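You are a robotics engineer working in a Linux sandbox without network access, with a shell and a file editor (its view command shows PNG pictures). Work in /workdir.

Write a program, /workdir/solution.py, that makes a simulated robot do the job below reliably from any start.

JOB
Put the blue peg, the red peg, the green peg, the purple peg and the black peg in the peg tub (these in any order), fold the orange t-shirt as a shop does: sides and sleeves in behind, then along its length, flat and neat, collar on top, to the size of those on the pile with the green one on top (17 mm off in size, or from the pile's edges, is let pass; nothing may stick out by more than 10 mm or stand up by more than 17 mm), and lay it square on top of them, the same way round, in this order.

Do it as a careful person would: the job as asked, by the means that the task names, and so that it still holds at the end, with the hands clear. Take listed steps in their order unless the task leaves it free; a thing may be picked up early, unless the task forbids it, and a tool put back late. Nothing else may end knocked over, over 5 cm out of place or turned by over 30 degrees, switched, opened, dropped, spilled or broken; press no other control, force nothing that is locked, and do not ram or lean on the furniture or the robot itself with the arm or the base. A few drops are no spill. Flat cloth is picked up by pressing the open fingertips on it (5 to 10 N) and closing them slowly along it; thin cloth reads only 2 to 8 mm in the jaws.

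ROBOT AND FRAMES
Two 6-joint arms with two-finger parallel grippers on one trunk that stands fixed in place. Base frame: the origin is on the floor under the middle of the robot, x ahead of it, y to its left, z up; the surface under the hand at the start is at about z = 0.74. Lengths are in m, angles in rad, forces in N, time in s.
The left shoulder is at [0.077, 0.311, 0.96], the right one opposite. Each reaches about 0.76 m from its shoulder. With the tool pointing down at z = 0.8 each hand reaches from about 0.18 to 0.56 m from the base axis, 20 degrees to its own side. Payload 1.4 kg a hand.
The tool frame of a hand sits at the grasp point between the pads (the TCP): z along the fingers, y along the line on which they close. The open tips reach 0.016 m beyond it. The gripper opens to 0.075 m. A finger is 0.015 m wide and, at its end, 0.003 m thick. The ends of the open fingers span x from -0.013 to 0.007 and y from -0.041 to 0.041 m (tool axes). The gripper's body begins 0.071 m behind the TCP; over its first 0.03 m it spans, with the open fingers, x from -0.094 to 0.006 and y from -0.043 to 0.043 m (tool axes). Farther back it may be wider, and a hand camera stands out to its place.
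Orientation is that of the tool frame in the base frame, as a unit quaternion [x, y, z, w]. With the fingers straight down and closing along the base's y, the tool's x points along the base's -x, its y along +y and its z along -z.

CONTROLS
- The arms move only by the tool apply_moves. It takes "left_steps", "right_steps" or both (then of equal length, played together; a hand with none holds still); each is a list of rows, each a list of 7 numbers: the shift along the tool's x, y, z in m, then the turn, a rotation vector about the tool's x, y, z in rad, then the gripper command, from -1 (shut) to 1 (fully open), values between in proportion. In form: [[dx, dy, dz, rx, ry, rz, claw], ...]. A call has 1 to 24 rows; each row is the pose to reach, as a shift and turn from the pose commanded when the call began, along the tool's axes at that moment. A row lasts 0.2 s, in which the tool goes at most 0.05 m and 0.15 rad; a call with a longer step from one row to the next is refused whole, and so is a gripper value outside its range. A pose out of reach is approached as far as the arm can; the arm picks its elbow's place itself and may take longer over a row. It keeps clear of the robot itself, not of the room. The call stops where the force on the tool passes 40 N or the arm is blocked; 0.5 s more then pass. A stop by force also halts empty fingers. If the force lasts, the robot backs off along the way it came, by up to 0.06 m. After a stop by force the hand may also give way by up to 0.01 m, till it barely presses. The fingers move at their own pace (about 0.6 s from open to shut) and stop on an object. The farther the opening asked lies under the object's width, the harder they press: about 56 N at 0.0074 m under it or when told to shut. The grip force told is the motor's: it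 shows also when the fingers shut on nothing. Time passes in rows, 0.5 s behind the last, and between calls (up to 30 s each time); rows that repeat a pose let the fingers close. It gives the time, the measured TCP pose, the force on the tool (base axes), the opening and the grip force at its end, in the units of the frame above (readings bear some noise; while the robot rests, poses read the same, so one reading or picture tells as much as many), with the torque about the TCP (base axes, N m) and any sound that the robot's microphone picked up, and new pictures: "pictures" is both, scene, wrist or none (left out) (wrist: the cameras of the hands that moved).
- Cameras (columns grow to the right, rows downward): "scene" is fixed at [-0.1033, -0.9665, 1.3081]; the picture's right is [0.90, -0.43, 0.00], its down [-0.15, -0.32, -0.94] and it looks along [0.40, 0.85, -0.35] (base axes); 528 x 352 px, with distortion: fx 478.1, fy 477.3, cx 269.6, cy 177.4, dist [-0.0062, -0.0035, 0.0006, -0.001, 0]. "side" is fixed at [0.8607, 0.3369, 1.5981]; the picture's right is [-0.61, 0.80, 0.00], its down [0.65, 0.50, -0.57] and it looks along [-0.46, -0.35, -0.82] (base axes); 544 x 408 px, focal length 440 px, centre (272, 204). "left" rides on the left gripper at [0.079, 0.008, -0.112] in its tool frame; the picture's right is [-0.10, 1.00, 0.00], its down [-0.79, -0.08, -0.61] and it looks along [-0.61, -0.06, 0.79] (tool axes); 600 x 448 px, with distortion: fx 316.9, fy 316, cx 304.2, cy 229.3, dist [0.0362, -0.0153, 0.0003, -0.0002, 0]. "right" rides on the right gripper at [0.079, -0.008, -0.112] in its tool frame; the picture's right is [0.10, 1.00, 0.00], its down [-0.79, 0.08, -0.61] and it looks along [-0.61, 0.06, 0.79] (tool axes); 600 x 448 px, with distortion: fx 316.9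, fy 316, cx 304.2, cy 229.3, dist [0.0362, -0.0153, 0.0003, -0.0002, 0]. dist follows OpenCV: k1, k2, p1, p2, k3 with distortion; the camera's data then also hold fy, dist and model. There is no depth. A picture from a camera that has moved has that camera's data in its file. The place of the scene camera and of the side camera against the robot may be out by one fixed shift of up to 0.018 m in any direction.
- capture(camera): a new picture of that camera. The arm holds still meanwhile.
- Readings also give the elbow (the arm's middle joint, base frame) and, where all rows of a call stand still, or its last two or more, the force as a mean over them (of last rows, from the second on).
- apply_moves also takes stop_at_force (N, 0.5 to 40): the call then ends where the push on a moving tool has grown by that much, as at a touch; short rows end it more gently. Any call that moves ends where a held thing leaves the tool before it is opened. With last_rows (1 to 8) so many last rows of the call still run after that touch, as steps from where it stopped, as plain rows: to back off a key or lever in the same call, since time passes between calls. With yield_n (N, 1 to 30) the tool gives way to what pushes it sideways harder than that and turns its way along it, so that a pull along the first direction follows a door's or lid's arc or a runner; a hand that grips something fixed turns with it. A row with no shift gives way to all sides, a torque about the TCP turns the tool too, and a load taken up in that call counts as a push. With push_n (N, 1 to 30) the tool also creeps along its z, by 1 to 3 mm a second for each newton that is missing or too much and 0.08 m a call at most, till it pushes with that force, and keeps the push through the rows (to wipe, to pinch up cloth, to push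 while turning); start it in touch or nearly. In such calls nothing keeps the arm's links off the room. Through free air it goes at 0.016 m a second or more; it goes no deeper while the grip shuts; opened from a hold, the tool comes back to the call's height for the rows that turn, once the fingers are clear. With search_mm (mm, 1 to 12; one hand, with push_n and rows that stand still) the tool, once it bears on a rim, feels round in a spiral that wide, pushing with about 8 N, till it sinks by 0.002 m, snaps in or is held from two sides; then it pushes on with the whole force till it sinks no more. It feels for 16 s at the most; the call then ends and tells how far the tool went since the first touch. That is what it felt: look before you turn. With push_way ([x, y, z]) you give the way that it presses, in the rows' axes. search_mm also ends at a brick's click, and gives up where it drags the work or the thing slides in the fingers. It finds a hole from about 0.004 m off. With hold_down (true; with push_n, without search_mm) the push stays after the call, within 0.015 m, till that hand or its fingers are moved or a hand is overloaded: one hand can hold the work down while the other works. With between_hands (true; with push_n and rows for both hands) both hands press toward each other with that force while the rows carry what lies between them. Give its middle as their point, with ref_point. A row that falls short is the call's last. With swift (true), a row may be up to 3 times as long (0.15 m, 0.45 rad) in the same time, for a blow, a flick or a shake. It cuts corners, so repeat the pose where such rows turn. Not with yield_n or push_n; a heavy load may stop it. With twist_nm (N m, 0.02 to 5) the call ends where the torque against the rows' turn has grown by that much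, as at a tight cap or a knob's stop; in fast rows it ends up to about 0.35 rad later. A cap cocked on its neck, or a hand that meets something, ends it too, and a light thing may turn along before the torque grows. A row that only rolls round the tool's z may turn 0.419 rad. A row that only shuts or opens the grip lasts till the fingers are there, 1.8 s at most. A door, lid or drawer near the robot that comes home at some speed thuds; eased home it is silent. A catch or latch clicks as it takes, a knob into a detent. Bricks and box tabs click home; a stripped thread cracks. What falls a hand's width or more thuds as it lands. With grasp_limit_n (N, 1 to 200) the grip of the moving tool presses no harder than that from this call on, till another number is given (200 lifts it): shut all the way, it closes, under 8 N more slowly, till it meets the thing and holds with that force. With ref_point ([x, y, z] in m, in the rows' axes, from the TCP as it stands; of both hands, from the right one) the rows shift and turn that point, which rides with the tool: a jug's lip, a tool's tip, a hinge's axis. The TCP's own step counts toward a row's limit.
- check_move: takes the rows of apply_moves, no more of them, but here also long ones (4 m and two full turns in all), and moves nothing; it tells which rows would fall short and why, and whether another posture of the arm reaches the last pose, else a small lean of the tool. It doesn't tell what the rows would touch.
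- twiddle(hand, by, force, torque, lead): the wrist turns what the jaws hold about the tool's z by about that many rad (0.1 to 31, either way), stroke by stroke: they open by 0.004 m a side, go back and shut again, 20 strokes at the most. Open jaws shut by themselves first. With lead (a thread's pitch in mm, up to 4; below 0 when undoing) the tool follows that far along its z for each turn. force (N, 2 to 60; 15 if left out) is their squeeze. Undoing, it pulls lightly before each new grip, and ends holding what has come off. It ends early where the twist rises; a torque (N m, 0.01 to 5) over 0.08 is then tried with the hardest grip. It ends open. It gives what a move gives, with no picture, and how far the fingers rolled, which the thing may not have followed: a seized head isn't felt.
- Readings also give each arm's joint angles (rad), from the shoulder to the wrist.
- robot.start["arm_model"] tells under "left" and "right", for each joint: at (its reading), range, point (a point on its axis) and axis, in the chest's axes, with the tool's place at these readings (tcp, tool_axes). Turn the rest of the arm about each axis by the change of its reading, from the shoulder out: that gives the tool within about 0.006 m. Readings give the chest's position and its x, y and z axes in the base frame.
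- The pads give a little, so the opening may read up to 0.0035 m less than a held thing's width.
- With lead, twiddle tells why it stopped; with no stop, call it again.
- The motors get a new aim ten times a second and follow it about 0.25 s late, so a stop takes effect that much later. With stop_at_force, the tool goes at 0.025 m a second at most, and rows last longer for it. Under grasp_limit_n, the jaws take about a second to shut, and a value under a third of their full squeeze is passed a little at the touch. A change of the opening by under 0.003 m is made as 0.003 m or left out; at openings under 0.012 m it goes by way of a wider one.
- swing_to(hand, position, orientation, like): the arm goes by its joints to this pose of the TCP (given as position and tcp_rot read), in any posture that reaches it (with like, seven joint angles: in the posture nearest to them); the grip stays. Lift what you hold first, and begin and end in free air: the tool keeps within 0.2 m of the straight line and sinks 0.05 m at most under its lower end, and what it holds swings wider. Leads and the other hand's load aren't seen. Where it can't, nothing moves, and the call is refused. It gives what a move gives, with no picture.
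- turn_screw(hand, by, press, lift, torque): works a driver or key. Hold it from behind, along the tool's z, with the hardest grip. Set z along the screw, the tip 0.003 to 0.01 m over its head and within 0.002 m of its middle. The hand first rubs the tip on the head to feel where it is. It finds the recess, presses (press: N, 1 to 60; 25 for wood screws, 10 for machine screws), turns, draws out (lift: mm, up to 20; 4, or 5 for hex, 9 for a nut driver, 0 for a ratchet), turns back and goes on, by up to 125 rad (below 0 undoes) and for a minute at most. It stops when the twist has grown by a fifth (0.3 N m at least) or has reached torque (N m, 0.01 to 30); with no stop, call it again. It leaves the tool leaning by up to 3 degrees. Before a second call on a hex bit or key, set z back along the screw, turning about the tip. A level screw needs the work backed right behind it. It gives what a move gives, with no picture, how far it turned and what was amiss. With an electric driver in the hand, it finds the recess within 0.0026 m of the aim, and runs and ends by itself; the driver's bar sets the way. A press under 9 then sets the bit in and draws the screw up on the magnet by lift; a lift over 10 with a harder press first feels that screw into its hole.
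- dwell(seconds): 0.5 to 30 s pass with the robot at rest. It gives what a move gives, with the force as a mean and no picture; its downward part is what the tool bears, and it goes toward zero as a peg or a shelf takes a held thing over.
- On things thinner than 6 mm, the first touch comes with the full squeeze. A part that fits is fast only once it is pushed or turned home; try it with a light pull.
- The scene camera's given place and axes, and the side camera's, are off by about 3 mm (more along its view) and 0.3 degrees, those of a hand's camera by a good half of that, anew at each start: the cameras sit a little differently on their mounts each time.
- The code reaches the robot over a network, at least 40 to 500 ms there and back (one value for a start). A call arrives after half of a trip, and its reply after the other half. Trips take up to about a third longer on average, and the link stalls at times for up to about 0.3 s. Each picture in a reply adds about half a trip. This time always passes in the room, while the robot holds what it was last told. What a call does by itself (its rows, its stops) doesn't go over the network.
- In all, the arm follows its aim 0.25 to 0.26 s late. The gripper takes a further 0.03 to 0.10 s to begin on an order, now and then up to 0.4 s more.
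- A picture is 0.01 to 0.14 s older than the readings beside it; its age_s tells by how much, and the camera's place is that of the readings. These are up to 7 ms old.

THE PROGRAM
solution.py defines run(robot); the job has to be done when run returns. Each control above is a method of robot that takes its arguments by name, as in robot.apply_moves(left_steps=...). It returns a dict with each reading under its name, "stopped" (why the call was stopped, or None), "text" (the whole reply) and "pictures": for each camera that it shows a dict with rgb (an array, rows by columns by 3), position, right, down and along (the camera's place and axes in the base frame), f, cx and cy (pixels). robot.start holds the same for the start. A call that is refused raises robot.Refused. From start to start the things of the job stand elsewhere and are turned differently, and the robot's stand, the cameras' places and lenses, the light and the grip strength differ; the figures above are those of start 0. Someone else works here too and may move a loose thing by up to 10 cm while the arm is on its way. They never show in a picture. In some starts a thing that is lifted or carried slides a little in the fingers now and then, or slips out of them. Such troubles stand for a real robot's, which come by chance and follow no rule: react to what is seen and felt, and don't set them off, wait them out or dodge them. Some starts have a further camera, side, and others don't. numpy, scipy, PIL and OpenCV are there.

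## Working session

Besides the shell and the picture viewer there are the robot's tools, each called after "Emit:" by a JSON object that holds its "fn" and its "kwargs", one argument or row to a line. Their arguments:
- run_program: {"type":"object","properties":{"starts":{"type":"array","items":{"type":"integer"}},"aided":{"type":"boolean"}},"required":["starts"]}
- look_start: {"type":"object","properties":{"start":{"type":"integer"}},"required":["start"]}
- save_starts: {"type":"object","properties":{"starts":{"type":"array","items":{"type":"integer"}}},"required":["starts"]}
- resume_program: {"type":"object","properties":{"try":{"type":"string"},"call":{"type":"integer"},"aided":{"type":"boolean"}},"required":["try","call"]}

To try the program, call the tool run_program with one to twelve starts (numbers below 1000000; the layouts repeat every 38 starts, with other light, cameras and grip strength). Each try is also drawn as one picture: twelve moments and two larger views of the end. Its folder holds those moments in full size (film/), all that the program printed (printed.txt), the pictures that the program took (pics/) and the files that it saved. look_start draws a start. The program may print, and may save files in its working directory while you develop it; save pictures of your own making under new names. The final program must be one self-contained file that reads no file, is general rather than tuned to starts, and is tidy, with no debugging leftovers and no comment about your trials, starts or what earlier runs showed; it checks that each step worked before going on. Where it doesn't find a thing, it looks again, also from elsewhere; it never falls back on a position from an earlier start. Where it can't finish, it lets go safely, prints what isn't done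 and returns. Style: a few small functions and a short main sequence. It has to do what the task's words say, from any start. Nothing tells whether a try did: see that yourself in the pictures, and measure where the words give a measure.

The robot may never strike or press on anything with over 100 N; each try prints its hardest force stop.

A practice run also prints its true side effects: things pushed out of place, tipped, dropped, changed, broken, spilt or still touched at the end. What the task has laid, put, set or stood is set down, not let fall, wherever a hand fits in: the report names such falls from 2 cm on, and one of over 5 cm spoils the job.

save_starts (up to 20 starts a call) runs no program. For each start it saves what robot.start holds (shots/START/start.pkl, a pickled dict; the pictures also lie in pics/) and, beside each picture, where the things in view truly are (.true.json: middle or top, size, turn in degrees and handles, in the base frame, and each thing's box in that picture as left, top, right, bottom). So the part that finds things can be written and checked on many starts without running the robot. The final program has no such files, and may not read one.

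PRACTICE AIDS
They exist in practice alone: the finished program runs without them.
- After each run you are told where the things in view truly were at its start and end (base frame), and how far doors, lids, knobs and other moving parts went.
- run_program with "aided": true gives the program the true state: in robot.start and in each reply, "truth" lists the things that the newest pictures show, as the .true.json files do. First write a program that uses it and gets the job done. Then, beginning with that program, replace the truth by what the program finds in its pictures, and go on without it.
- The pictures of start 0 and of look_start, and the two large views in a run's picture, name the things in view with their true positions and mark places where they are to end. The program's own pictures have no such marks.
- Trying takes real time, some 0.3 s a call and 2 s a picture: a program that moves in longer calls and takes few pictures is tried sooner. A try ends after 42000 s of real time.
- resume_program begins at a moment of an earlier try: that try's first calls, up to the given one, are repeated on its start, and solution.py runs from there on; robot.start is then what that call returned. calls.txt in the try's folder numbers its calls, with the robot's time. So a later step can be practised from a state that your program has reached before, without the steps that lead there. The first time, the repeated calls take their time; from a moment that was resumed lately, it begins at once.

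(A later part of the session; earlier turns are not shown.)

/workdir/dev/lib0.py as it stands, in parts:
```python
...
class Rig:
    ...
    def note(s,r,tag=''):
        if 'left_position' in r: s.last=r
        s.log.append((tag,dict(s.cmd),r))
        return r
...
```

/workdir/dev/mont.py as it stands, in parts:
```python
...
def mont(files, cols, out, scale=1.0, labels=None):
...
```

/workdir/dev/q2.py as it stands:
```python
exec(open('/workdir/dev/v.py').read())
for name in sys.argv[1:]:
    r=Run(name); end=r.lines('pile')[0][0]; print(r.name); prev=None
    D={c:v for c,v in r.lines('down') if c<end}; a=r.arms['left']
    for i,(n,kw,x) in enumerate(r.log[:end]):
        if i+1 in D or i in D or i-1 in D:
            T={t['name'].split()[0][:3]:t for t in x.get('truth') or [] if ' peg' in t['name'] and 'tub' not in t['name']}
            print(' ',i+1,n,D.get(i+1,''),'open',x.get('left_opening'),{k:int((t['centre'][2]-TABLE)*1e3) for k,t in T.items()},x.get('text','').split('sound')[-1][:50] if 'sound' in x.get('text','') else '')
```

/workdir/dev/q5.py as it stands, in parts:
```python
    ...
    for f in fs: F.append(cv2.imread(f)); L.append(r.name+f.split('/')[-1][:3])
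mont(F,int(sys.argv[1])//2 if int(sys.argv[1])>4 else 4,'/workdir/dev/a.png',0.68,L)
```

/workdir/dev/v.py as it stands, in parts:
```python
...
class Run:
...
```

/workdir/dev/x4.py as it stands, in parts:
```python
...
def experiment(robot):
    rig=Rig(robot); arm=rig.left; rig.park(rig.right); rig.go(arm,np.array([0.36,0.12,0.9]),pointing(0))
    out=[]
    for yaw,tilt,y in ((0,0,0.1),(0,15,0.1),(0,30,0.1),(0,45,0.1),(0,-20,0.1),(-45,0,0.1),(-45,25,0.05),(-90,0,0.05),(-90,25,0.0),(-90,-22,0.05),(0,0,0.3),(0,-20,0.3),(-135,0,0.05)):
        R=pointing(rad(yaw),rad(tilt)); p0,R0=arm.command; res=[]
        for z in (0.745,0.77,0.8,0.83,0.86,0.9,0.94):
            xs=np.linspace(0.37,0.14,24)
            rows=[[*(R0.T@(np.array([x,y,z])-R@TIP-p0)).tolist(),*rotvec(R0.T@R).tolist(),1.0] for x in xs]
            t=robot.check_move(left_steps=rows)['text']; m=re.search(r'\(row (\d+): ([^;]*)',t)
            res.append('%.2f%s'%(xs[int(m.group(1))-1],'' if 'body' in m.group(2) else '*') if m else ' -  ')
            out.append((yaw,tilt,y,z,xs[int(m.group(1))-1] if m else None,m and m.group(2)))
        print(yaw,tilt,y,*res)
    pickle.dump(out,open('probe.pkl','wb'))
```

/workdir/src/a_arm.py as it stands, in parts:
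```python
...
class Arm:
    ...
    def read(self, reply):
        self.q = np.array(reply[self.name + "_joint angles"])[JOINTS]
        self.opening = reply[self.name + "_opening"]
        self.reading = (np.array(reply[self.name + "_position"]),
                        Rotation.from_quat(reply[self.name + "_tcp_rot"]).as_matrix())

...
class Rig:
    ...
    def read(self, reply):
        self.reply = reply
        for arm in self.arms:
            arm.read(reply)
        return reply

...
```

```bash
cd /workdir; grep -n "" runs/022_start378/dev.txt | sed -n 28,75p | cut -c1-200; echo; grep -n "" runs/022_start216/dev.txt | sed -n 46,135p | cut -c1-190
```

```text
28:[255.8| 704] SHORT 123  row 3 (row 3: the arm would meet the robot's body; short by 0.003 m and 0.0 rad)
29:[256.9| 729] #124 touch err [0.2 0.4 0.9] tilt 4 Fz 5.6 open 0.0333 grip 0.1
30:[259.2| 790] #125 shut err [-3.2 -1.4  1.1] tilt 4 Fz 3.6 open 0.0032 grip 6.4
31:[261.6| 854] #126 laid err [ 0.5  1.4 -1.2] tilt 14 Fz 1.5 open 0.0028 grip 6.0
32:[267.6| 922] #129 corner -1 [0.3444 0.2615] line 0.088 off [0.0052 0.0005]
33:[272.2| 945] #132 touch err [-0.6 -0.2 -3.5] tilt 6 Fz 9.3 open 0.0343 grip 0.1
34:[274.5|1003] #133 shut err [ 0.8 -5.2 -1.4] tilt 7 Fz 5.5 open 0.0028 grip 10.4
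35:[279.1|1138] #134 laid err [1.5 1.8 0.5] tilt 25 Fz 0.7 open 0.0028 grip 10.7
36:[291.5|1227] #139 shirt [ 0.2473 -0.1766 -0.0235] [-0.0087  0.0009 -0.0141] top 0.770
37:[291.5|1227] #139 slide [0. 0. 0.] edge 0.2369 room 0.0206 0.0206 far -0.0 -0.0
38:[291.5|1227] #139 right edge off [0.0047 0.0015]
39:[296.2|1240] #141 corner 1 [0.    0.166] line 0.0839 off [-0.0009 -0.009 ]
40:[303.1|1257] SHORT 146  row 2 (row 2: the arm would meet the robot's body; short by 0.012 m and 0.017 rad)
41:[304.1|1259] #147 touch err [-0.3  0.1  0.7] tilt 4 Fz -0.5 open 0.0339 grip 0.1
42:[305.7|1275] SHORT 148  row 1 (row 1: the arm would meet the robot's body; short by 0.02 m and 0.017 rad)
43:[306.7|1277] #149 shut err [-0.5 -0.1  0.7] tilt 5 Fz -0.6 open 0.0287 grip 0.1
44:[308.6|1295] #150 RETRY the shirt could not be pinched
45:[318.3|1324] #154 shirt [ 0.2467 -0.176  -0.0235] [-0.0006  0.0006  0.    ] top 0.770
46:[323.2|1341] #156 corner 1 [0.    0.166] line 0.0839 off [-0.0007 -0.0099]
47:[328.5|1363] SHORT 160  row 2 (row 2: the arm would meet the robot's body; short by 0.011 m and 0.0 rad)
48:[329.6|1366] #161 touch err [0.6 0.5 1. ] tilt 4 Fz 0.8 open 0.0343 grip 0.1
49:[330.6|1381] SHORT 162  row 1 (row 1: the arm would meet the robot's body; short by 0.019 m and 0.035 rad)
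50:[331.6|1384] #163 shut err [-0.3 -0.4  0.1] tilt 5 Fz 0.4 open 0.0283 grip 0.1
51:[333.5|1410] #164 RETRY the shirt could not be pinched
52:[343.0|1435] #168 shirt [ 0.2466 -0.1763 -0.0219] [-0.0001 -0.0003  0.0016] top 0.770
53:[347.8|1448] #170 corner 1 [0.    0.166] line 0.0839 off [ 0.0001 -0.0094]
54:[354.2|1467] SHORT 175  row 2 (row 2: the arm would meet the robot's body; short by 0.009 m and 0.017 rad)
55:[355.2|1476] #176 touch err [0.6 0.1 0.6] tilt 4 Fz -0.1 open 0.0336 grip 0.1
56:[356.8|1487] SHORT 177  row 1 (row 1: the arm would meet the robot's body; short by 0.021 m and 0.035 rad)
57:[357.9|1490] #178 shut err [-0.4  0.5  0.7] tilt 4 Fz -0.3 open 0.0283 grip 0.2
58:[359.7|1505] #179 RETRY the shirt could not be pinched
59:[369.3|1531] #183 shirt [ 0.2464 -0.1768 -0.0188] [-0.0002 -0.0005  0.0031] top 0.770
60:[374.1|1543] #185 corner 1 [0.    0.166] line 0.0839 off [ 0.0008 -0.0091]
61:[381.1|1564] SHORT 190  row 2 (row 2: the arm would meet the robot's body; short by 0.013 m and 0.017 rad)
62:[382.1|1569] #191 touch err [-0.7  0.9  0.4] tilt 4 Fz -0.4 open 0.0336 grip 0.1
63:[383.7|1586] SHORT 192  row 1 (row 1: the arm would meet the robot's body; short by 0.02 m and 0.035 rad)
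64:[384.8|1588] #193 shut err [-0.7  0.1  0. ] tilt 4 Fz -0.4 open 0.0283 grip 0.1
65:[386.6|1608] #194 RETRY the shirt could not be pinched
66:[396.2|1637] #198 shirt [ 0.2466 -0.1763 -0.0219] [ 0.0002  0.0005 -0.0031] top 0.770
67:[401.0|1651] #200 corner 1 [0.    0.166] line 0.0839 off [ 0.0002 -0.0095]
68:[407.5|1677] SHORT 205  row 2 (row 2: the arm would meet the robot's body; short by 0.013 m and 0.017 rad)
69:[408.5|1682] #206 touch err [-0.5  1.   0.7] tilt 5 Fz 0.0 open 0.0343 grip 0.2
70:[409.6|1695] SHORT 207  row 1 (row 1: the arm would meet the robot's body; short by 0.014 m and 0.017 rad)
71:[410.7|1721] #208 shut err [-0.7  0.1  0.4] tilt 5 Fz 0.0 open 0.0283 grip 0.0
72:[412.5|1763] #209 RETRY the shirt could not be pinched
73:[422.0|1788] #213 shirt [ 0.2465 -0.1765 -0.0204] [-0.0001 -0.0003  0.0016] top 0.770
74:[426.9|1802] #215 corner 1 [0.    0.166] line 0.0839 off [ 0.0008 -0.0089]
75:[432.0|1815] SHORT 219  row 1 (row 1: the arm would meet the robot's body; short by 0.009 m and 0.0 rad)

46:[320.6|1541] #184 shut err [-2.   1.5 -0. ] tilt 3 Fz 3.5 open 0.0035 grip 14.5
47:[322.7|1598] #185 laid err [-5.7 -3.  -1.7] tilt 14 Fz 2.8 open 0.0033 grip 14.5
48:[328.4|1655] #188 corner 1 [0.3444 0.2615] line 0.086 off [-0.0088 -0.014 ]
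49:[331.5|1676] #190 touch err [-1.5 -1.8 -1.2] tilt 11 Fz 9.8 open 0.0341 grip 0.0
50:[333.5|1738] #191 shut err [-0.8  6.7  1.1] tilt 10 Fz 4.6 open 0.0024 grip 58.1
51:[337.8|1852] #192 laid err [-4.5 -1.  -0.2] tilt 20 Fz 0.7 open 0.0024 grip 57.9
52:[348.3|1905] #197 shirt [ 0.2378 -0.3077  0.0048] [-0.0137 -0.0057  0.0219] top 0.778
53:[348.3|1905] saved strip call 197
54:[348.3|1905] #197 slide [0.03 0.1  0.  ] edge 0.1941 room 0.2199 0.1218 far 0.0784 -0.0004
55:[355.2|1954] #201 touch err [-3.6  1.4 -0.7] tilt 0 Fz 9.8 open 0.075 grip 0.0
56:[357.9|2034] #202 dragged [ 0.0039  0.0063 -0.0014] err [-7.6 -4.9  0.7] tilt 1 Fz 5.2 open 0.075 grip 0.1
57:[367.6|2091] #207 shirt [ 0.2677 -0.2291  0.0454] [-0.0001 -0.0214  0.0406] top 0.779
58:[367.6|2091] #207 strip [0.0934 0.0899 0.0876 0.0899 0.0949] [0.0752 0.0803 0.0806 0.0765 0.0741] length [-0.0005  0.4406]
59:[370.9|2101] #209 grip right [ 0.0059 -0.0652] offset [0.0057 0.0039 0.    ]
60:[375.1|2111] #211 grip left [-0.0039  0.06  ] offset [ 0.026  -0.0009  0.    ]
61:[380.7|2240] #216 touch err [-6.7  3.5  0.3] tilt 31 Fz 16.1 open 0.0339 grip 0.1
62:[380.7|2246] #217 touch err [-0.1 -1.5  6.3] tilt 31 Fz 8.8 open 0.0334 grip 0.1
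63:[383.2|2329] #219 shut err [-5.5  5.1  1.7] tilt 32 Fz 12.5 open 0.0031 grip 39.5
64:[383.2|2336] #220 shut err [-5.2 -6.2  5.6] tilt 31 Fz 5.9 open 0.0026 grip 8.5
65:[383.2|2344] #221 deeper [-0.0066 -0.0002]
66:[385.3|2398] #222 carried True err [-2.8  0.7 -4.2] tilt 33 Fz -1.3 open 0.0029 grip 39.5
67:[385.3|2404] #223 carried True err [ -1.    3.  -11.3] tilt 32 Fz -2.1 open 0.0024 grip 7.1
68:[389.2|2513] #225 carried True err [ 1.5  3.9 -3. ] tilt 35 Fz -3.3 open 0.0029 grip 38.7
69:[389.2|2518] #226 carried True err [  2.1   1.7 -14.2] tilt 34 Fz -3.5 open 0.0024 grip 7.2
70:[393.5|2635] #228 carried True err [ 1.7  3.3 -6.7] tilt 32 Fz -0.4 open 0.0029 grip 38.5
71:[393.5|2641] #229 carried True err [3.7 1.2 3.7] tilt 45 Fz 0.3 open 0.0024 grip 7.3
72:[393.5|2657] #231 base [-0.0006 -0.0255] -0.0447 top 0.879
73:[396.9|2752] #232 carried True err [-0.4  5.2 -3.3] tilt 33 Fz 1.3 open 0.0029 grip 39.1
74:[396.9|2759] #233 carried True err [-4.8 -3.4  3.1] tilt 50 Fz 2.2 open 0.0024 grip 7.4
75:[408.4|2946] #240 packet [ 0.4238 -0.2574 -0.0929] [0.2331 0.1719] fit [0.2117 0.168 ] 0.0012 TRUE [0.407, -0.249]  top 0.788
76:[408.4|2946] saved packet call 240
77:[421.6|3014] #246 touch err [-3.7  0.2 -8.3] tilt 1 Fz 5.1 open 0.075 grip 0.1
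78:[431.3|3631] #248 dragged [-0.0019  0.0103 -0.0015] err [ -1.8 -10.1  -6.8] tilt 2 Fz 4.0 open 0.0748 grip 0.0
79:[434.8|3709] #251 packet [ 0.3301 -0.0693  3.1146] [0.2318 0.1758] fit [0.2109 0.1719] 0.0007 TRUE [0.344, -0.066]  top 0.787
80:[444.4|3738] #256 pile [ 0.4726 -0.752  -0.1541] TRUE [0.475, -0.744] -100.0
81:[454.3|3771] #262 touch err [-7.   6.1 -1. ] tilt 23 Fz 9.9 open 0.0748 grip 0.0
82:[464.0|3826] #264 dragged [0.0004 0.0155 0.0014] err [-7.4 -9.5 -2.4] tilt 2 Fz 6.6 open 0.0748 grip 0.0
83:[478.6|3879] #270 pile [ 0.3881 -0.2883  0.108 ] TRUE [0.39, -0.286] -85.0
84:[483.4|3893] #272 probe left [ 0.0123 -0.0139]
85:[489.2|3912] #274 probe right [-0.001   0.0036]
86:[489.2|3912] saved near call 274
87:[497.0|3935] #277 packet [ 0.332  -0.0702  3.1107] [0.2314 0.1765] fit [0.2108 0.1727] 0.0006 TRUE [0.344, -0.066]  top 0.787
88:[499.8|3944] #279 grip right [-0.0992  0.0621] offset [-0.0108  0.0044  0.    ]
89:[505.1|3958] #281 grip left [-0.1139 -0.0659] offset [-0.0022 -0.0079  0.    ]
90:[509.9|4102] #285 touch err [-2.4 -2.9 -1. ] tilt 30 Fz 8.1 open 0.0418 grip 0.0
91:[509.9|4109] #286 touch err [-0.1  1.2  6.1] tilt 30 Fz 10.8 open 0.042 grip 0.1
92:[512.5|4215] #288 shut err [6.8 0.9 2. ] tilt 31 Fz 4.2 open 0.0042 grip 36.1
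93:[512.5|4222] #289 shut err [13.4 -1.1  8.2] tilt 31 Fz 7.6 open 0.0081 grip 43.6
94:[512.5|4232] #290 deeper [0.0023 0.0002]
95:[514.3|4311] #291 carried True err [ 6.9 -0.  -1.8] tilt 34 Fz -0.1 open 0.0042 grip 35.1
96:[514.3|4319] #292 carried True err [ 9.1 -2.1  2. ] tilt 34 Fz 0.7 open 0.0079 grip 41.7
97:[518.2|4493] #294 carried True err [-0.3  2.4 -2. ] tilt 31 Fz -2.0 open 0.0042 grip 35.7
98:[518.2|4500] #295 carried True err [-0.8  1.6 -5.4] tilt 40 Fz -2.2 open 0.0077 grip 41.1
99:[518.2|4511] #296 far 0.02
100:[523.9|4750] #297 carried True err [-2.2  2.  -2.1] tilt 32 Fz 0.8 open 0.004 grip 35.2
101:[523.9|4758] #298 carried True err [-1.1  3.1 -7.7] tilt 59 Fz -1.2 open 0.007 grip 36.8
102:[527.5|4916] #300 carried True err [-0.7  2.5 -4. ] tilt 32 Fz -0.4 open 0.0042 grip 35.1
103:[527.5|4924] #301 carried True err [-0.8 -3.   1.9] tilt 37 Fz 0.4 open 0.007 grip 37.2
104:[529.2|5004] #303 carried True err [-5.6  6.5 -1.9] tilt 37 Fz 0.0 open 0.0042 grip 35.3
105:[529.2|5012] #304 carried True err [5.7 0.2 1.5] tilt 38 Fz 0.5 open 0.007 grip 36.6
106:[532.3|5152] #308 down err [ 0.5 -2.1  3.2] tilt 37 Fz -0.5 open 0.007 grip 36.8
107:[532.3|5152] #308 down err [0.  1.8 0.9] tilt 37 Fz -2.6 open 0.0042 grip 34.9
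108:[544.0|5275] #312 packet [ 0.365  -0.2863  0.1115] [0.2135 0.1795] fit [0.1972 0.1654] 0.0012 TRUE [0.358, -0.286]  top 0.820
109:[544.0|5275] #312 LAID [-0.0227  0.0045] 0.2012 [0.2135 0.1795]
110:[544.0|5275] saved laid call 312
111:[544.0|5277] #313 side top 0.820
112:[544.0|5277] #313 home [ 0.0341 -0.4701] 15.0129
113:[544.0|5277] #313 push -1.5708 [0.     0.0945] [ 0.3881 -0.2883  0.108 ] to [ 0.3984 -0.3838  0.108 ] of 9 9
114:[553.8|5301] #318 touch err [-1.5 -2.4 -1.6] tilt 38 Fz 5.8 open 0.0 grip 44.4
115:[558.6|5316] #323 leg 0.0 err [-4.8 -1.8 -1.3] tilt 38 Fz -1.9 open 0.0 grip 43.6
116:[559.7|5347] #324 leg 0.0008 err [-3.5  1.5 -3.5] tilt 38 Fz -2.4 open 0.0 grip 43.9
117:[560.7|5373] #325 leg 0.0025 err [-3.6  2.4 -2.4] tilt 38 Fz -2.2 open 0.0 grip 44.0
118:[561.8|5396] #326 leg 0.0025 err [-3.2  2.6 -2.6] tilt 37 Fz -2.6 open 0.0 grip 43.9
119:[562.8|5418] #327 leg 0.0027 err [-3.3  3.2 -1.8] tilt 37 Fz -2.8 open 0.0 grip 44.2
120:[562.8|5418] #327 pushed err [-3.3  3.2 -1.8] tilt 37 Fz -2.8 open 0.0 grip 44.2
121:[568.8|5442] #331 packet [ 0.3779 -0.3823  0.1099] [0.2136 0.1878] fit [0.197  0.1664] 0.0011 TRUE [0.369, -0.378]  top 0.820
122:[568.8|5442] #331 home [ 0.0536 -0.3779] 15.1267
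123:[568.8|5442] #331 push -1.5708 [0.     0.0945] [ 0.3779 -0.3823  0.1099] to [ 0.3884 -0.4777  0.1099] of 9 9
124:[577.2|5461] #335 touch err [-0.3 -1.  -2.3] tilt 38 Fz 6.0 open 0.0 grip 44.7
125:[581.4|5473] #339 leg 0.0 err [-6.2 -1.3 -3.4] tilt 39 Fz -0.1 open 0.0 grip 44.6
126:[582.4|5490] #340 leg 0.0021 err [-6.9  0.2 -6. ] tilt 38 Fz -2.3 open 0.0 grip 44.0
127:[583.5|5511] #341 leg 0.0045 err [-9.8 -0.7 -7.5] tilt 38 Fz -3.2 open 0.0 grip 44.4
128:[584.5|5531] #342 leg 0.0064 err [-9.7 -0.4 -8.4] tilt 38 Fz -3.0 open 0.0 grip 44.4
129:[585.6|5556] #343 leg 0.0077 err [-10.3   0.6  -7.3] tilt 38 Fz -3.3 open 0.0 grip 44.5
130:[585.6|5556] #343 pushed err [-10.3   0.6  -7.3] tilt 38 Fz -3.3 open 0.0 grip 44.5
131:[591.1|5576] #347 packet [ 0.4092 -0.4717  0.3608] [0.2134 0.1898] fit [0.1814 0.186 ] 0.0039 TRUE [0.397, -0.469]  top 0.820
132:[591.1|5576] #347 home [-0.0397 -0.2846] 29.5013
133:[591.1|5576] #347 push -1.5708 [0.026  0.0945] [ 0.4092 -0.4717  0.3608] to [ 0.4354 -0.5639  0.1688] of 9 9
134:[599.6|5597] #351 touch err [-1.3 -0.1 -2.6] tilt 38 Fz 5.1 open 0.0 grip 44.3
135:[601.8|5606] #353 leg 0.0 err [-2.2 -1.4 -1.9] tilt 38 Fz 1.4 open 0.0 grip 44.9
```

```bash
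cd /workdir; python3 dev/q2.py 022_start216 | cut -c1-220; python3 - <<'EOF'
exec(open('/workdir/dev/v.py').read())
r=Run('022_start216')
for i in (45,46,47,48,49,79,80,81,82,83):
    n,kw,x=r.log[i]
    print(i+1,n,len(kw.get('left_steps',[])),x.get('left_opening'),x.get('left_position'),x.get('text','')[-160:].replace('\n',' | ') if 'thud' in x.get('text','') else '', [(t['name'][:5],t['centre'],t.get('yaw'),t.get('tilt')) for t in x.get('truth') or [] if t['name'] in('green peg','purple peg')])
P=[p for p in r.pics if p.arm.name=='left' and 38<p.call<130 ]
print([p.call for p in P])
mont([p.rgb[...,::-1] for p in P[:16]],4,'/workdir/dev/a.png',0.75,[str(p.call) for p in P[:16]])
EOF
```

```text
022_216
  47 apply_moves [0.532, 0.0598, 0.7602, -1.4, 0.9, 1.1, 5.4, 0.0209, 57.4] open 0.0209 {'blu': 8, 'red': 8, 'gre': 27, 'pur': 8, 'bla': 8} 
  48 apply_moves  open 0.0297 {'blu': 8, 'red': 8, 'gre': 12, 'pur': 8, 'bla': 8} 
  49 apply_moves  open 0.075 {'blu': 8, 'red': 8, 'gre': 12, 'pur': 8, 'bla': 8} 
  64 apply_moves [0.5483, 0.0961, 0.7581, -6.6, 1.0, -0.9, 4.9, 0.0205, 58.1] open 0.0205 {'blu': 8, 'red': 8, 'gre': 12, 'pur': 8, 'bla': 24} 
  65 apply_moves  open 0.0295 {'blu': 8, 'red': 8, 'gre': 12, 'pur': 8, 'bla': 12} 
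  66 apply_moves  open 0.0748 {'blu': 8, 'red': 8, 'gre': 12, 'pur': 8, 'bla': 12} 
  81 apply_moves [0.5385, 0.0627, 0.76, -6.8, 2.4, 3.6, 8.4, 0.02, 57.9] open 0.02 {'blu': 8, 'red': 8, 'gre': 12, 'pur': 28, 'bla': 12} 
  82 apply_moves  open 0.029 {'blu': 8, 'red': 8, 'gre': 12, 'pur': 16, 'bla': 13} 
  83 apply_moves  open 0.0746 {'blu': 8, 'red': 8, 'gre': 12, 'pur': 12, 'bla': 12} 
  100 apply_moves [0.5507, 0.0896, 0.76, -0.8, 0.8, 6.1, 2.6, 0.0205, 57.9] open 0.0205 {'blu': 8, 'red': 28, 'gre': 12, 'pur': 12, 'bla': 12} 
  101 apply_moves  open 0.0295 {'blu': 8, 'red': 28, 'gre': 12, 'pur': 12, 'bla': 12} 
  102 apply_moves  open 0.0746 {'blu': 8, 'red': 28, 'gre': 12, 'pur': 12, 'bla': 12} 
  123 apply_moves [0.5442, 0.0763, 0.771, 8.6, -2.9, 12.2, 0.9, 0.02, 58.4] open 0.02 {'blu': 48, 'red': 28, 'gre': 12, 'pur': 12, 'bla': 12} 
  124 apply_moves  open 0.029 {'blu': 31, 'red': 28, 'gre': 12, 'pur': 12, 'bla': 12} 
  125 apply_moves  open 0.075 {'blu': 31, 'red': 28, 'gre': 12, 'pur': 12, 'bla': 12} 
46 apply_moves 1 0.0209 [0.5255, 0.0799, 0.8291]  [('green', [0.521, 0.069, 0.825], 146.0, 25), ('purpl', [0.324, 0.142, 0.748], 18.0, 0)]
47 apply_moves 6 0.0209 [0.5265, 0.0783, 0.7706]  [('green', [0.523, 0.068, 0.767], 146.0, 24), ('purpl', [0.324, 0.142, 0.748], 18.0, 0)]
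48 apply_moves 9 0.0297 [0.5172, 0.084, 0.8468]  [('green', [0.52, 0.07, 0.752], 146.0, 0), ('purpl', [0.324, 0.142, 0.748], 18.0, 0)]
49 apply_moves 12 0.075 [0.3105, 0.0924, 0.8566]  [('green', [0.52, 0.07, 0.752], 146.0, 0), ('purpl', [0.324, 0.142, 0.748], 18.0, 0)]
50 capture 0 None None  [('green', [0.52, 0.07, 0.752], 146.0, 0), ('purpl', [0.324, 0.142, 0.748], 18.0, 0)]
80 apply_moves 1 0.02 [0.5302, 0.081, 0.8276]  [('green', [0.519, 0.069, 0.752], 146.0, 0), ('purpl', [0.531, 0.066, 0.821], -26.0, 0)]
81 apply_moves 6 0.02 [0.527, 0.0819, 0.7731]  [('green', [0.524, 0.067, 0.752], 146.0, 0), ('purpl', [0.531, 0.066, 0.768], -26.0, 0)]
82 apply_moves 9 0.029 [0.5149, 0.0846, 0.8387]  [('green', [0.513, 0.056, 0.752], 151.0, 0), ('purpl', [0.547, 0.072, 0.756], -15.0, 172)]
83 apply_moves 9 0.0746 [0.3765, 0.0497, 0.8574]  [('green', [0.513, 0.055, 0.752], 152.0, 0), ('purpl', [0.549, 0.07, 0.752], -16.0, 180)]
84 capture 0 None None  [('green', [0.513, 0.055, 0.752], 152.0, 0), ('purpl', [0.549, 0.07, 0.752], -16.0, 180)]
[40, 42, 44, 50, 57, 59, 67, 74, 76, 84, 91, 93, 95, 103, 105, 107, 114, 116, 118, 126]
```

View /workdir/dev/a.png

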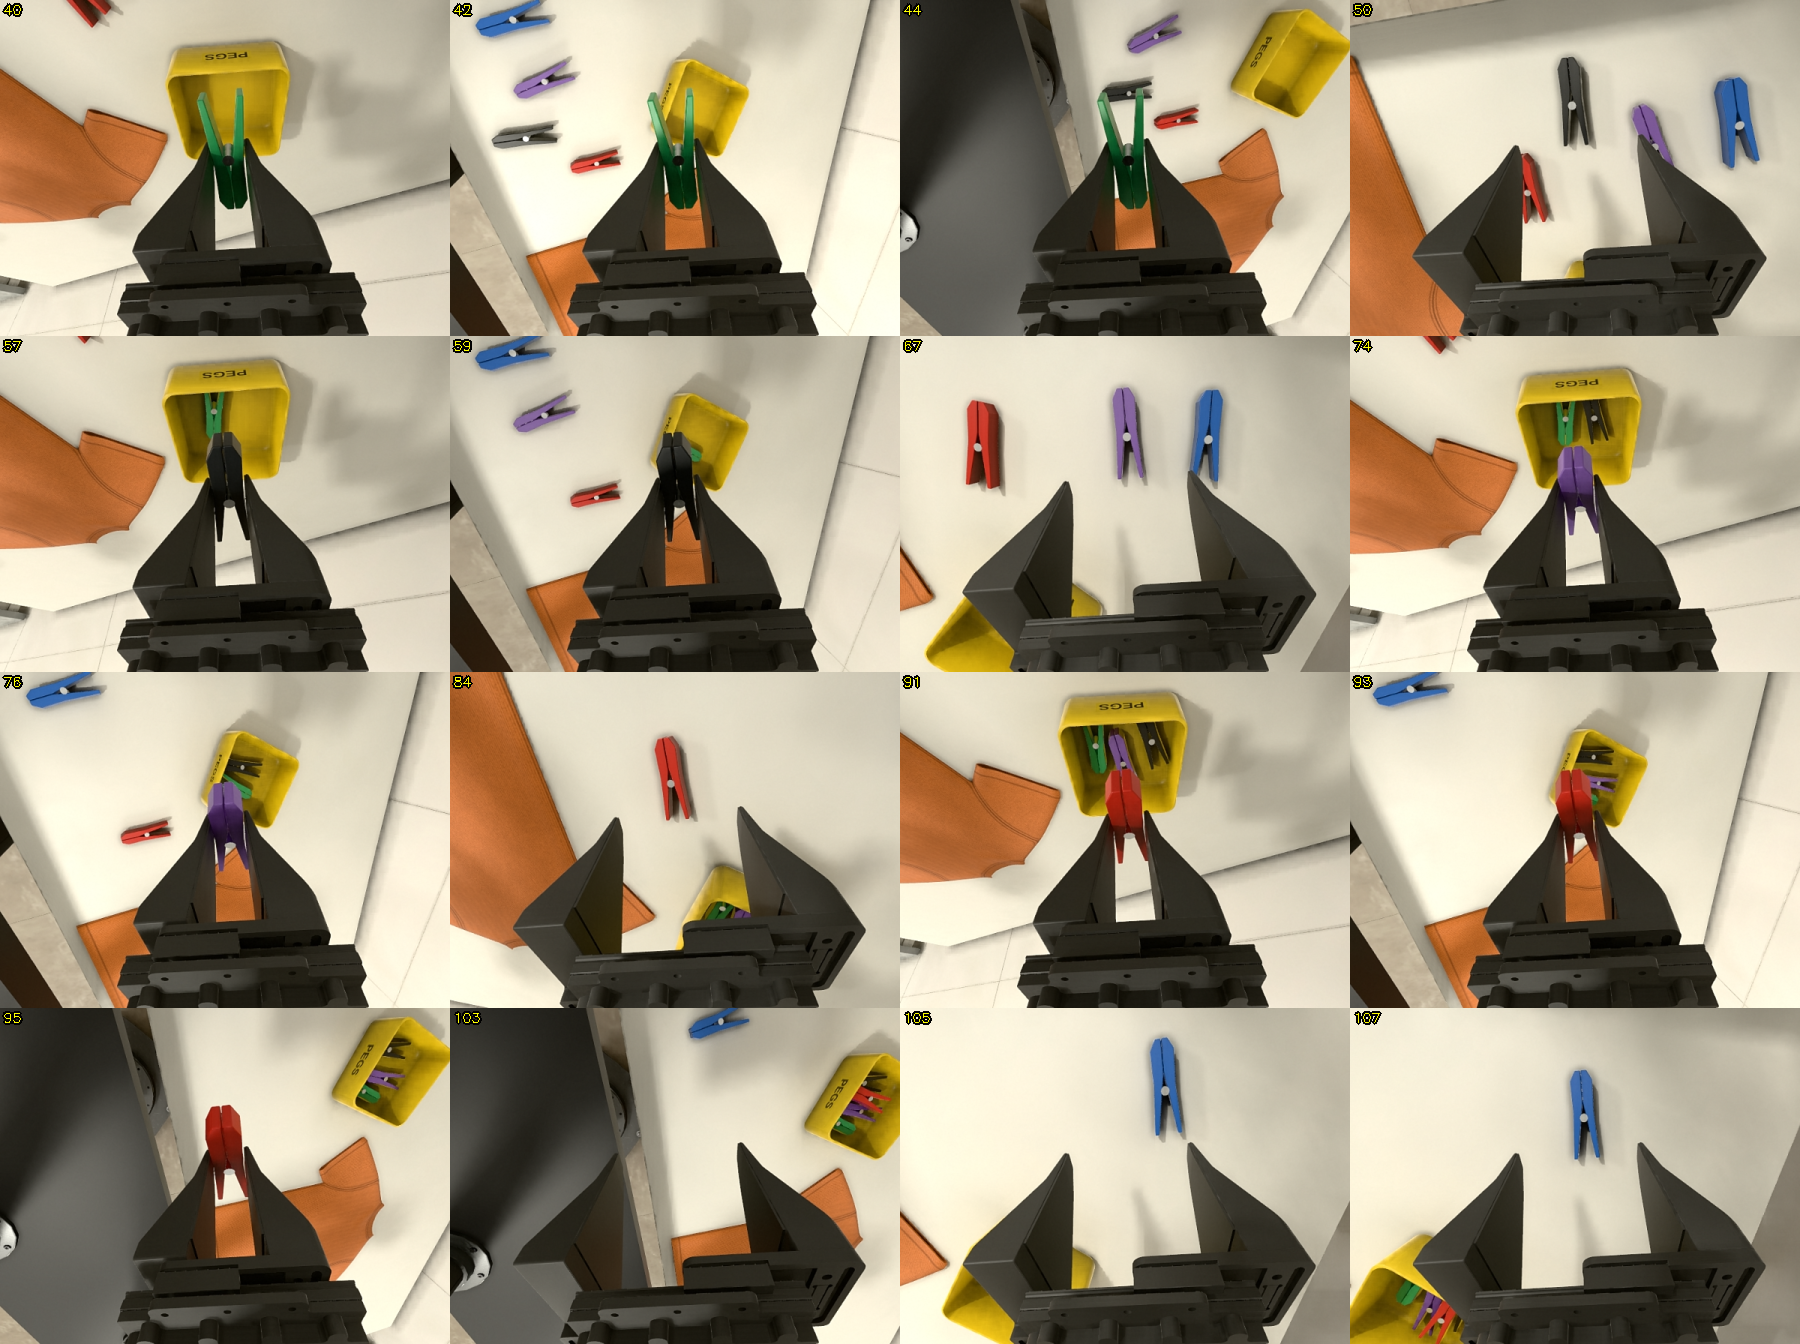

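```bash
cd /workdir; python3 dev/q2.py 022_start201 022_start204 022_start209 022_start218 | cut -c1-200 | awk 'NR==1||/022_/||/\[/{print; n=1; next} n==1{print; n=0}' | sed 's/apply_moves//' ; grep -c "tub .* None" runs/022_*/dev.txt runs/020_*/dev.txt | tr '\n' ' '
```

```text
022_201
  44  [0.7004, 0.0284, 0.7696, -2.3, -0.1, -3.3, 1.5, 0.0203, 51.1] open 0.0203 {'blu': 26, 'red': 8, 'gre': 8, 'pur': 8, 'bla': 8} 
  45   open 0.0291 {'blu': 12, 'red': 8, 'gre': 8, 'pur': 8, 'bla': 8} 
  56  [0.7106, 0.0678, 0.7696, 1.9, -1.4, 4.0, 2.0, 0.02, 51.0] open 0.02 {'blu': 12, 'red': 8, 'gre': 8, 'pur': 8, 'bla': 35} 
  57   open 0.0291 {'blu': 12, 'red': 8, 'gre': 8, 'pur': 8, 'bla': 12} 
  70  [0.7039, 0.0306, 0.7749, 2.9, -0.5, 5.7, 3.0, 0.0203, 51.0] open 0.0203 {'blu': 12, 'red': 38, 'gre': 8, 'pur': 8, 'bla': 12} 
  71   open 0.0294 {'blu': 12, 'red': 28, 'gre': 8, 'pur': 8, 'bla': 12} 
  88  [0.7069, 0.0598, 0.7726, -4.5, -0.0, -1.8, 2.3, 0.0203, 51.7] open 0.0203 {'blu': 12, 'red': 28, 'gre': 32, 'pur': 8, 'bla': 12} 
  89   open 0.0294 {'blu': 12, 'red': 28, 'gre': 28, 'pur': 8, 'bla': 12} 
  110  [0.7022, 0.0502, 0.7756, 6.6, -1.4, 18.2, 4.2, 0.0211, 51.5] open 0.0211 {'blu': 12, 'red': 28, 'gre': 33, 'pur': 50, 'bla': 12} 
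  111   open 0.0299 {'blu': 12, 'red': 28, 'gre': 28, 'pur': 29, 'bla': 12} 
022_204
  42  [0.5842, 0.1621, 0.7602, 0.1, -0.2, 0.0, 1.2, 0.0205, 57.9] open 0.0205 {'blu': 33, 'red': 8, 'gre': 8, 'pur': 8, 'bla': 8} 
  43   open 0.0295 {'blu': 12, 'red': 8, 'gre': 8, 'pur': 8, 'bla': 8} 
  57  [0.5843, 0.1981, 0.7536, -4.5, 1.0, -0.4, 1.5, 0.0214, 58.2] open 0.0214 {'blu': 12, 'red': 8, 'gre': 24, 'pur': 8, 'bla': 8} 
  58   open 0.0304 {'blu': 12, 'red': 8, 'gre': 12, 'pur': 8, 'bla': 8} 
  73  [0.5865, 0.1703, 0.76, -3.4, 0.7, 1.7, 5.9, 0.0203, 58.1] open 0.0203 {'blu': 12, 'red': 28, 'gre': 12, 'pur': 8, 'bla': 8} 
  74   open 0.0293 {'blu': 12, 'red': 28, 'gre': 12, 'pur': 8, 'bla': 8} 
  88  [0.5858, 0.1989, 0.76, -2.1, 0.7, 2.8, 3.9, 0.0202, 58.0] open 0.0202 {'blu': 12, 'red': 28, 'gre': 12, 'pur': 8, 'bla': 28} 
  89   open 0.0292 {'blu': 12, 'red': 28, 'gre': 12, 'pur': 8, 'bla': 28} 
  102  [0.5851, 0.1826, 0.771, 4.1, -2.2, 17.0, 1.6, 0.0202, 58.1] open 0.0202 {'blu': 12, 'red': 28, 'gre': 12, 'pur': 52, 'bla': 28} 
  103   open 0.0292 {'blu': 12, 'red': 28, 'gre': 12, 'pur': 44, 'bla': 28} 
022_209
  51  [0.667, 0.0924, 0.749, 0.9, -0.1, 12.6, 2.4, 0.0206, 54.8] open 0.0206 {'blu': 8, 'red': 25, 'gre': 8, 'pur': 8, 'bla': 8} 
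  52   open 0.0296 {'blu': 8, 'red': 12, 'gre': 8, 'pur': 8, 'bla': 8} 
  65  [0.6721, 0.1269, 0.749, -2.7, 0.3, 1.6, 0.9, 0.0215, 55.1] open 0.0215 {'blu': 8, 'red': 12, 'gre': 8, 'pur': 8, 'bla': 13} 
  66   open 0.0304 {'blu': 8, 'red': 12, 'gre': 8, 'pur': 8, 'bla': 12} 
  80  [0.668, 0.0946, 0.76, 1.8, -1.0, 16.4, 1.0, 0.0203, 55.3] open 0.0203 {'blu': 40, 'red': 12, 'gre': 8, 'pur': 8, 'bla': 12} 
  81   open 0.0293 {'blu': 12, 'red': 12, 'gre': 8, 'pur': 8, 'bla': 12} 
  96  [0.6651, 0.1247, 0.76, -1.3, -2.5, 9.7, 1.1, 0.0209, 55.0] open 0.0209 {'blu': 12, 'red': 12, 'gre': 8, 'pur': 32, 'bla': 12} 
  97   open 0.0299 {'blu': 12, 'red': 12, 'gre': 8, 'pur': 28, 'bla': 12} 
  124  [0.6654, 0.11, 0.7822, -2.4, 2.4, 5.8, 1.0, 0.0203, 54.7] open 0.0203 {'blu': 12, 'red': 12, 'gre': 57, 'pur': 36, 'bla': 12} 
  125   open 0.0293 {'blu': 12, 'red': 12, 'gre': 44, 'pur': 28, 'bla': 12} 
022_218
  45  [0.6469, 0.0274, 0.7616, 7.3, -3.0, 16.5, 1.7, 0.0214, 59.6] open 0.0214 {'blu': 8, 'red': 8, 'gre': 39, 'pur': 8, 'bla': 8} 
  46   open 0.0304 {'blu': 8, 'red': 8, 'gre': 12, 'pur': 8, 'bla': 8} 
  60  [0.6398, 0.0594, 0.757, 2.2, -1.1, 9.2, 4.0, 0.0208, 59.2] open 0.0208 {'blu': 8, 'red': 28, 'gre': 12, 'pur': 8, 'bla': 8} 
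  61   open 0.0298 {'blu': 8, 'red': 15, 'gre': 12, 'pur': 8, 'bla': 8} 
  74  [0.6419, 0.028, 0.76, 1.8, -0.5, 7.3, 4.1, 0.0198, 58.7] open 0.0198 {'blu': 8, 'red': 15, 'gre': 12, 'pur': 8, 'bla': 29} 
  75   open 0.0291 {'blu': 8, 'red': 15, 'gre': 12, 'pur': 8, 'bla': 28} 
  89  [0.6335, 0.0642, 0.76, 7.9, -5.8, 21.6, 5.7, 0.0205, 59.0] open 0.0205 {'blu': 8, 'red': 15, 'gre': 12, 'pur': 36, 'bla': 28} 
  90   open 0.0205 {'blu': 8, 'red': 15, 'gre': 12, 'pur': 89, 'bla': 28} 
  96  [0.6368, 0.0544, 0.76, 14.0, -7.0, 27.6, 8.3, 0.0205, 58.5] open 0.0205 {'blu': 8, 'red': 15, 'gre': 12, 'pur': 43, 'bla': 28} 
  97   open 0.0205 {'blu': 8, 'red': 15, 'gre': 12, 'pur': 72, 'bla': 28} 
  104  [0.6451, 0.0486, 0.76, 17.5, -8.8, 28.9, 6.1, 0.0205, 58.7] open 0.0205 {'blu': 8, 'red': 15, 'gre': 12, 'pur': 44, 'bla': 28} 
  105   open 0.0294 {'blu': 8, 'red': 15, 'gre': 12, 'pur': 15, 'bla': 28} 
  125  [0.635, 0.0479, 0.7801, 1.9, 1.6, 2.6, 1.3, 0.0198, 58.9] open 0.0198 {'blu': 49, 'red': 15, 'gre': 12, 'pur': 15, 'bla': 28} 
  126   open 0.0288 {'blu': 32, 'red': 15, 'gre': 12, 'pur': 15, 'bla': 28} 
runs/022_start190/dev.txt:1 runs/022_start195/dev.txt:0 runs/022_start199/dev.txt:0 runs/022_start201/dev.txt:0 runs/022_start204/dev.txt:1 runs/022_start209/dev.txt:0 runs/022_start216/dev.txt:5 runs/022_start218/dev.txt:2 runs/022_start222/dev.txt:0 runs/022_start224/dev.txt:1 runs/022_start227/dev.txt:1 runs/022_start378/dev.txt:0 runs/020_start158/dev.txt:0 runs/020_start159/dev.txt:0 runs/020_start160/dev.txt:0 runs/020_start166/dev.txt:1 runs/020_start167/dev.txt:0 runs/020_start170/dev.txt:5 runs/020_start171/dev.txt:1 runs/020_start172/dev.txt:0 runs/020_start178/dev.txt:5 runs/020_start181/dev.txt:0 runs/020_start183/dev.txt:0 runs/020_start184/dev.txt:0 
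```

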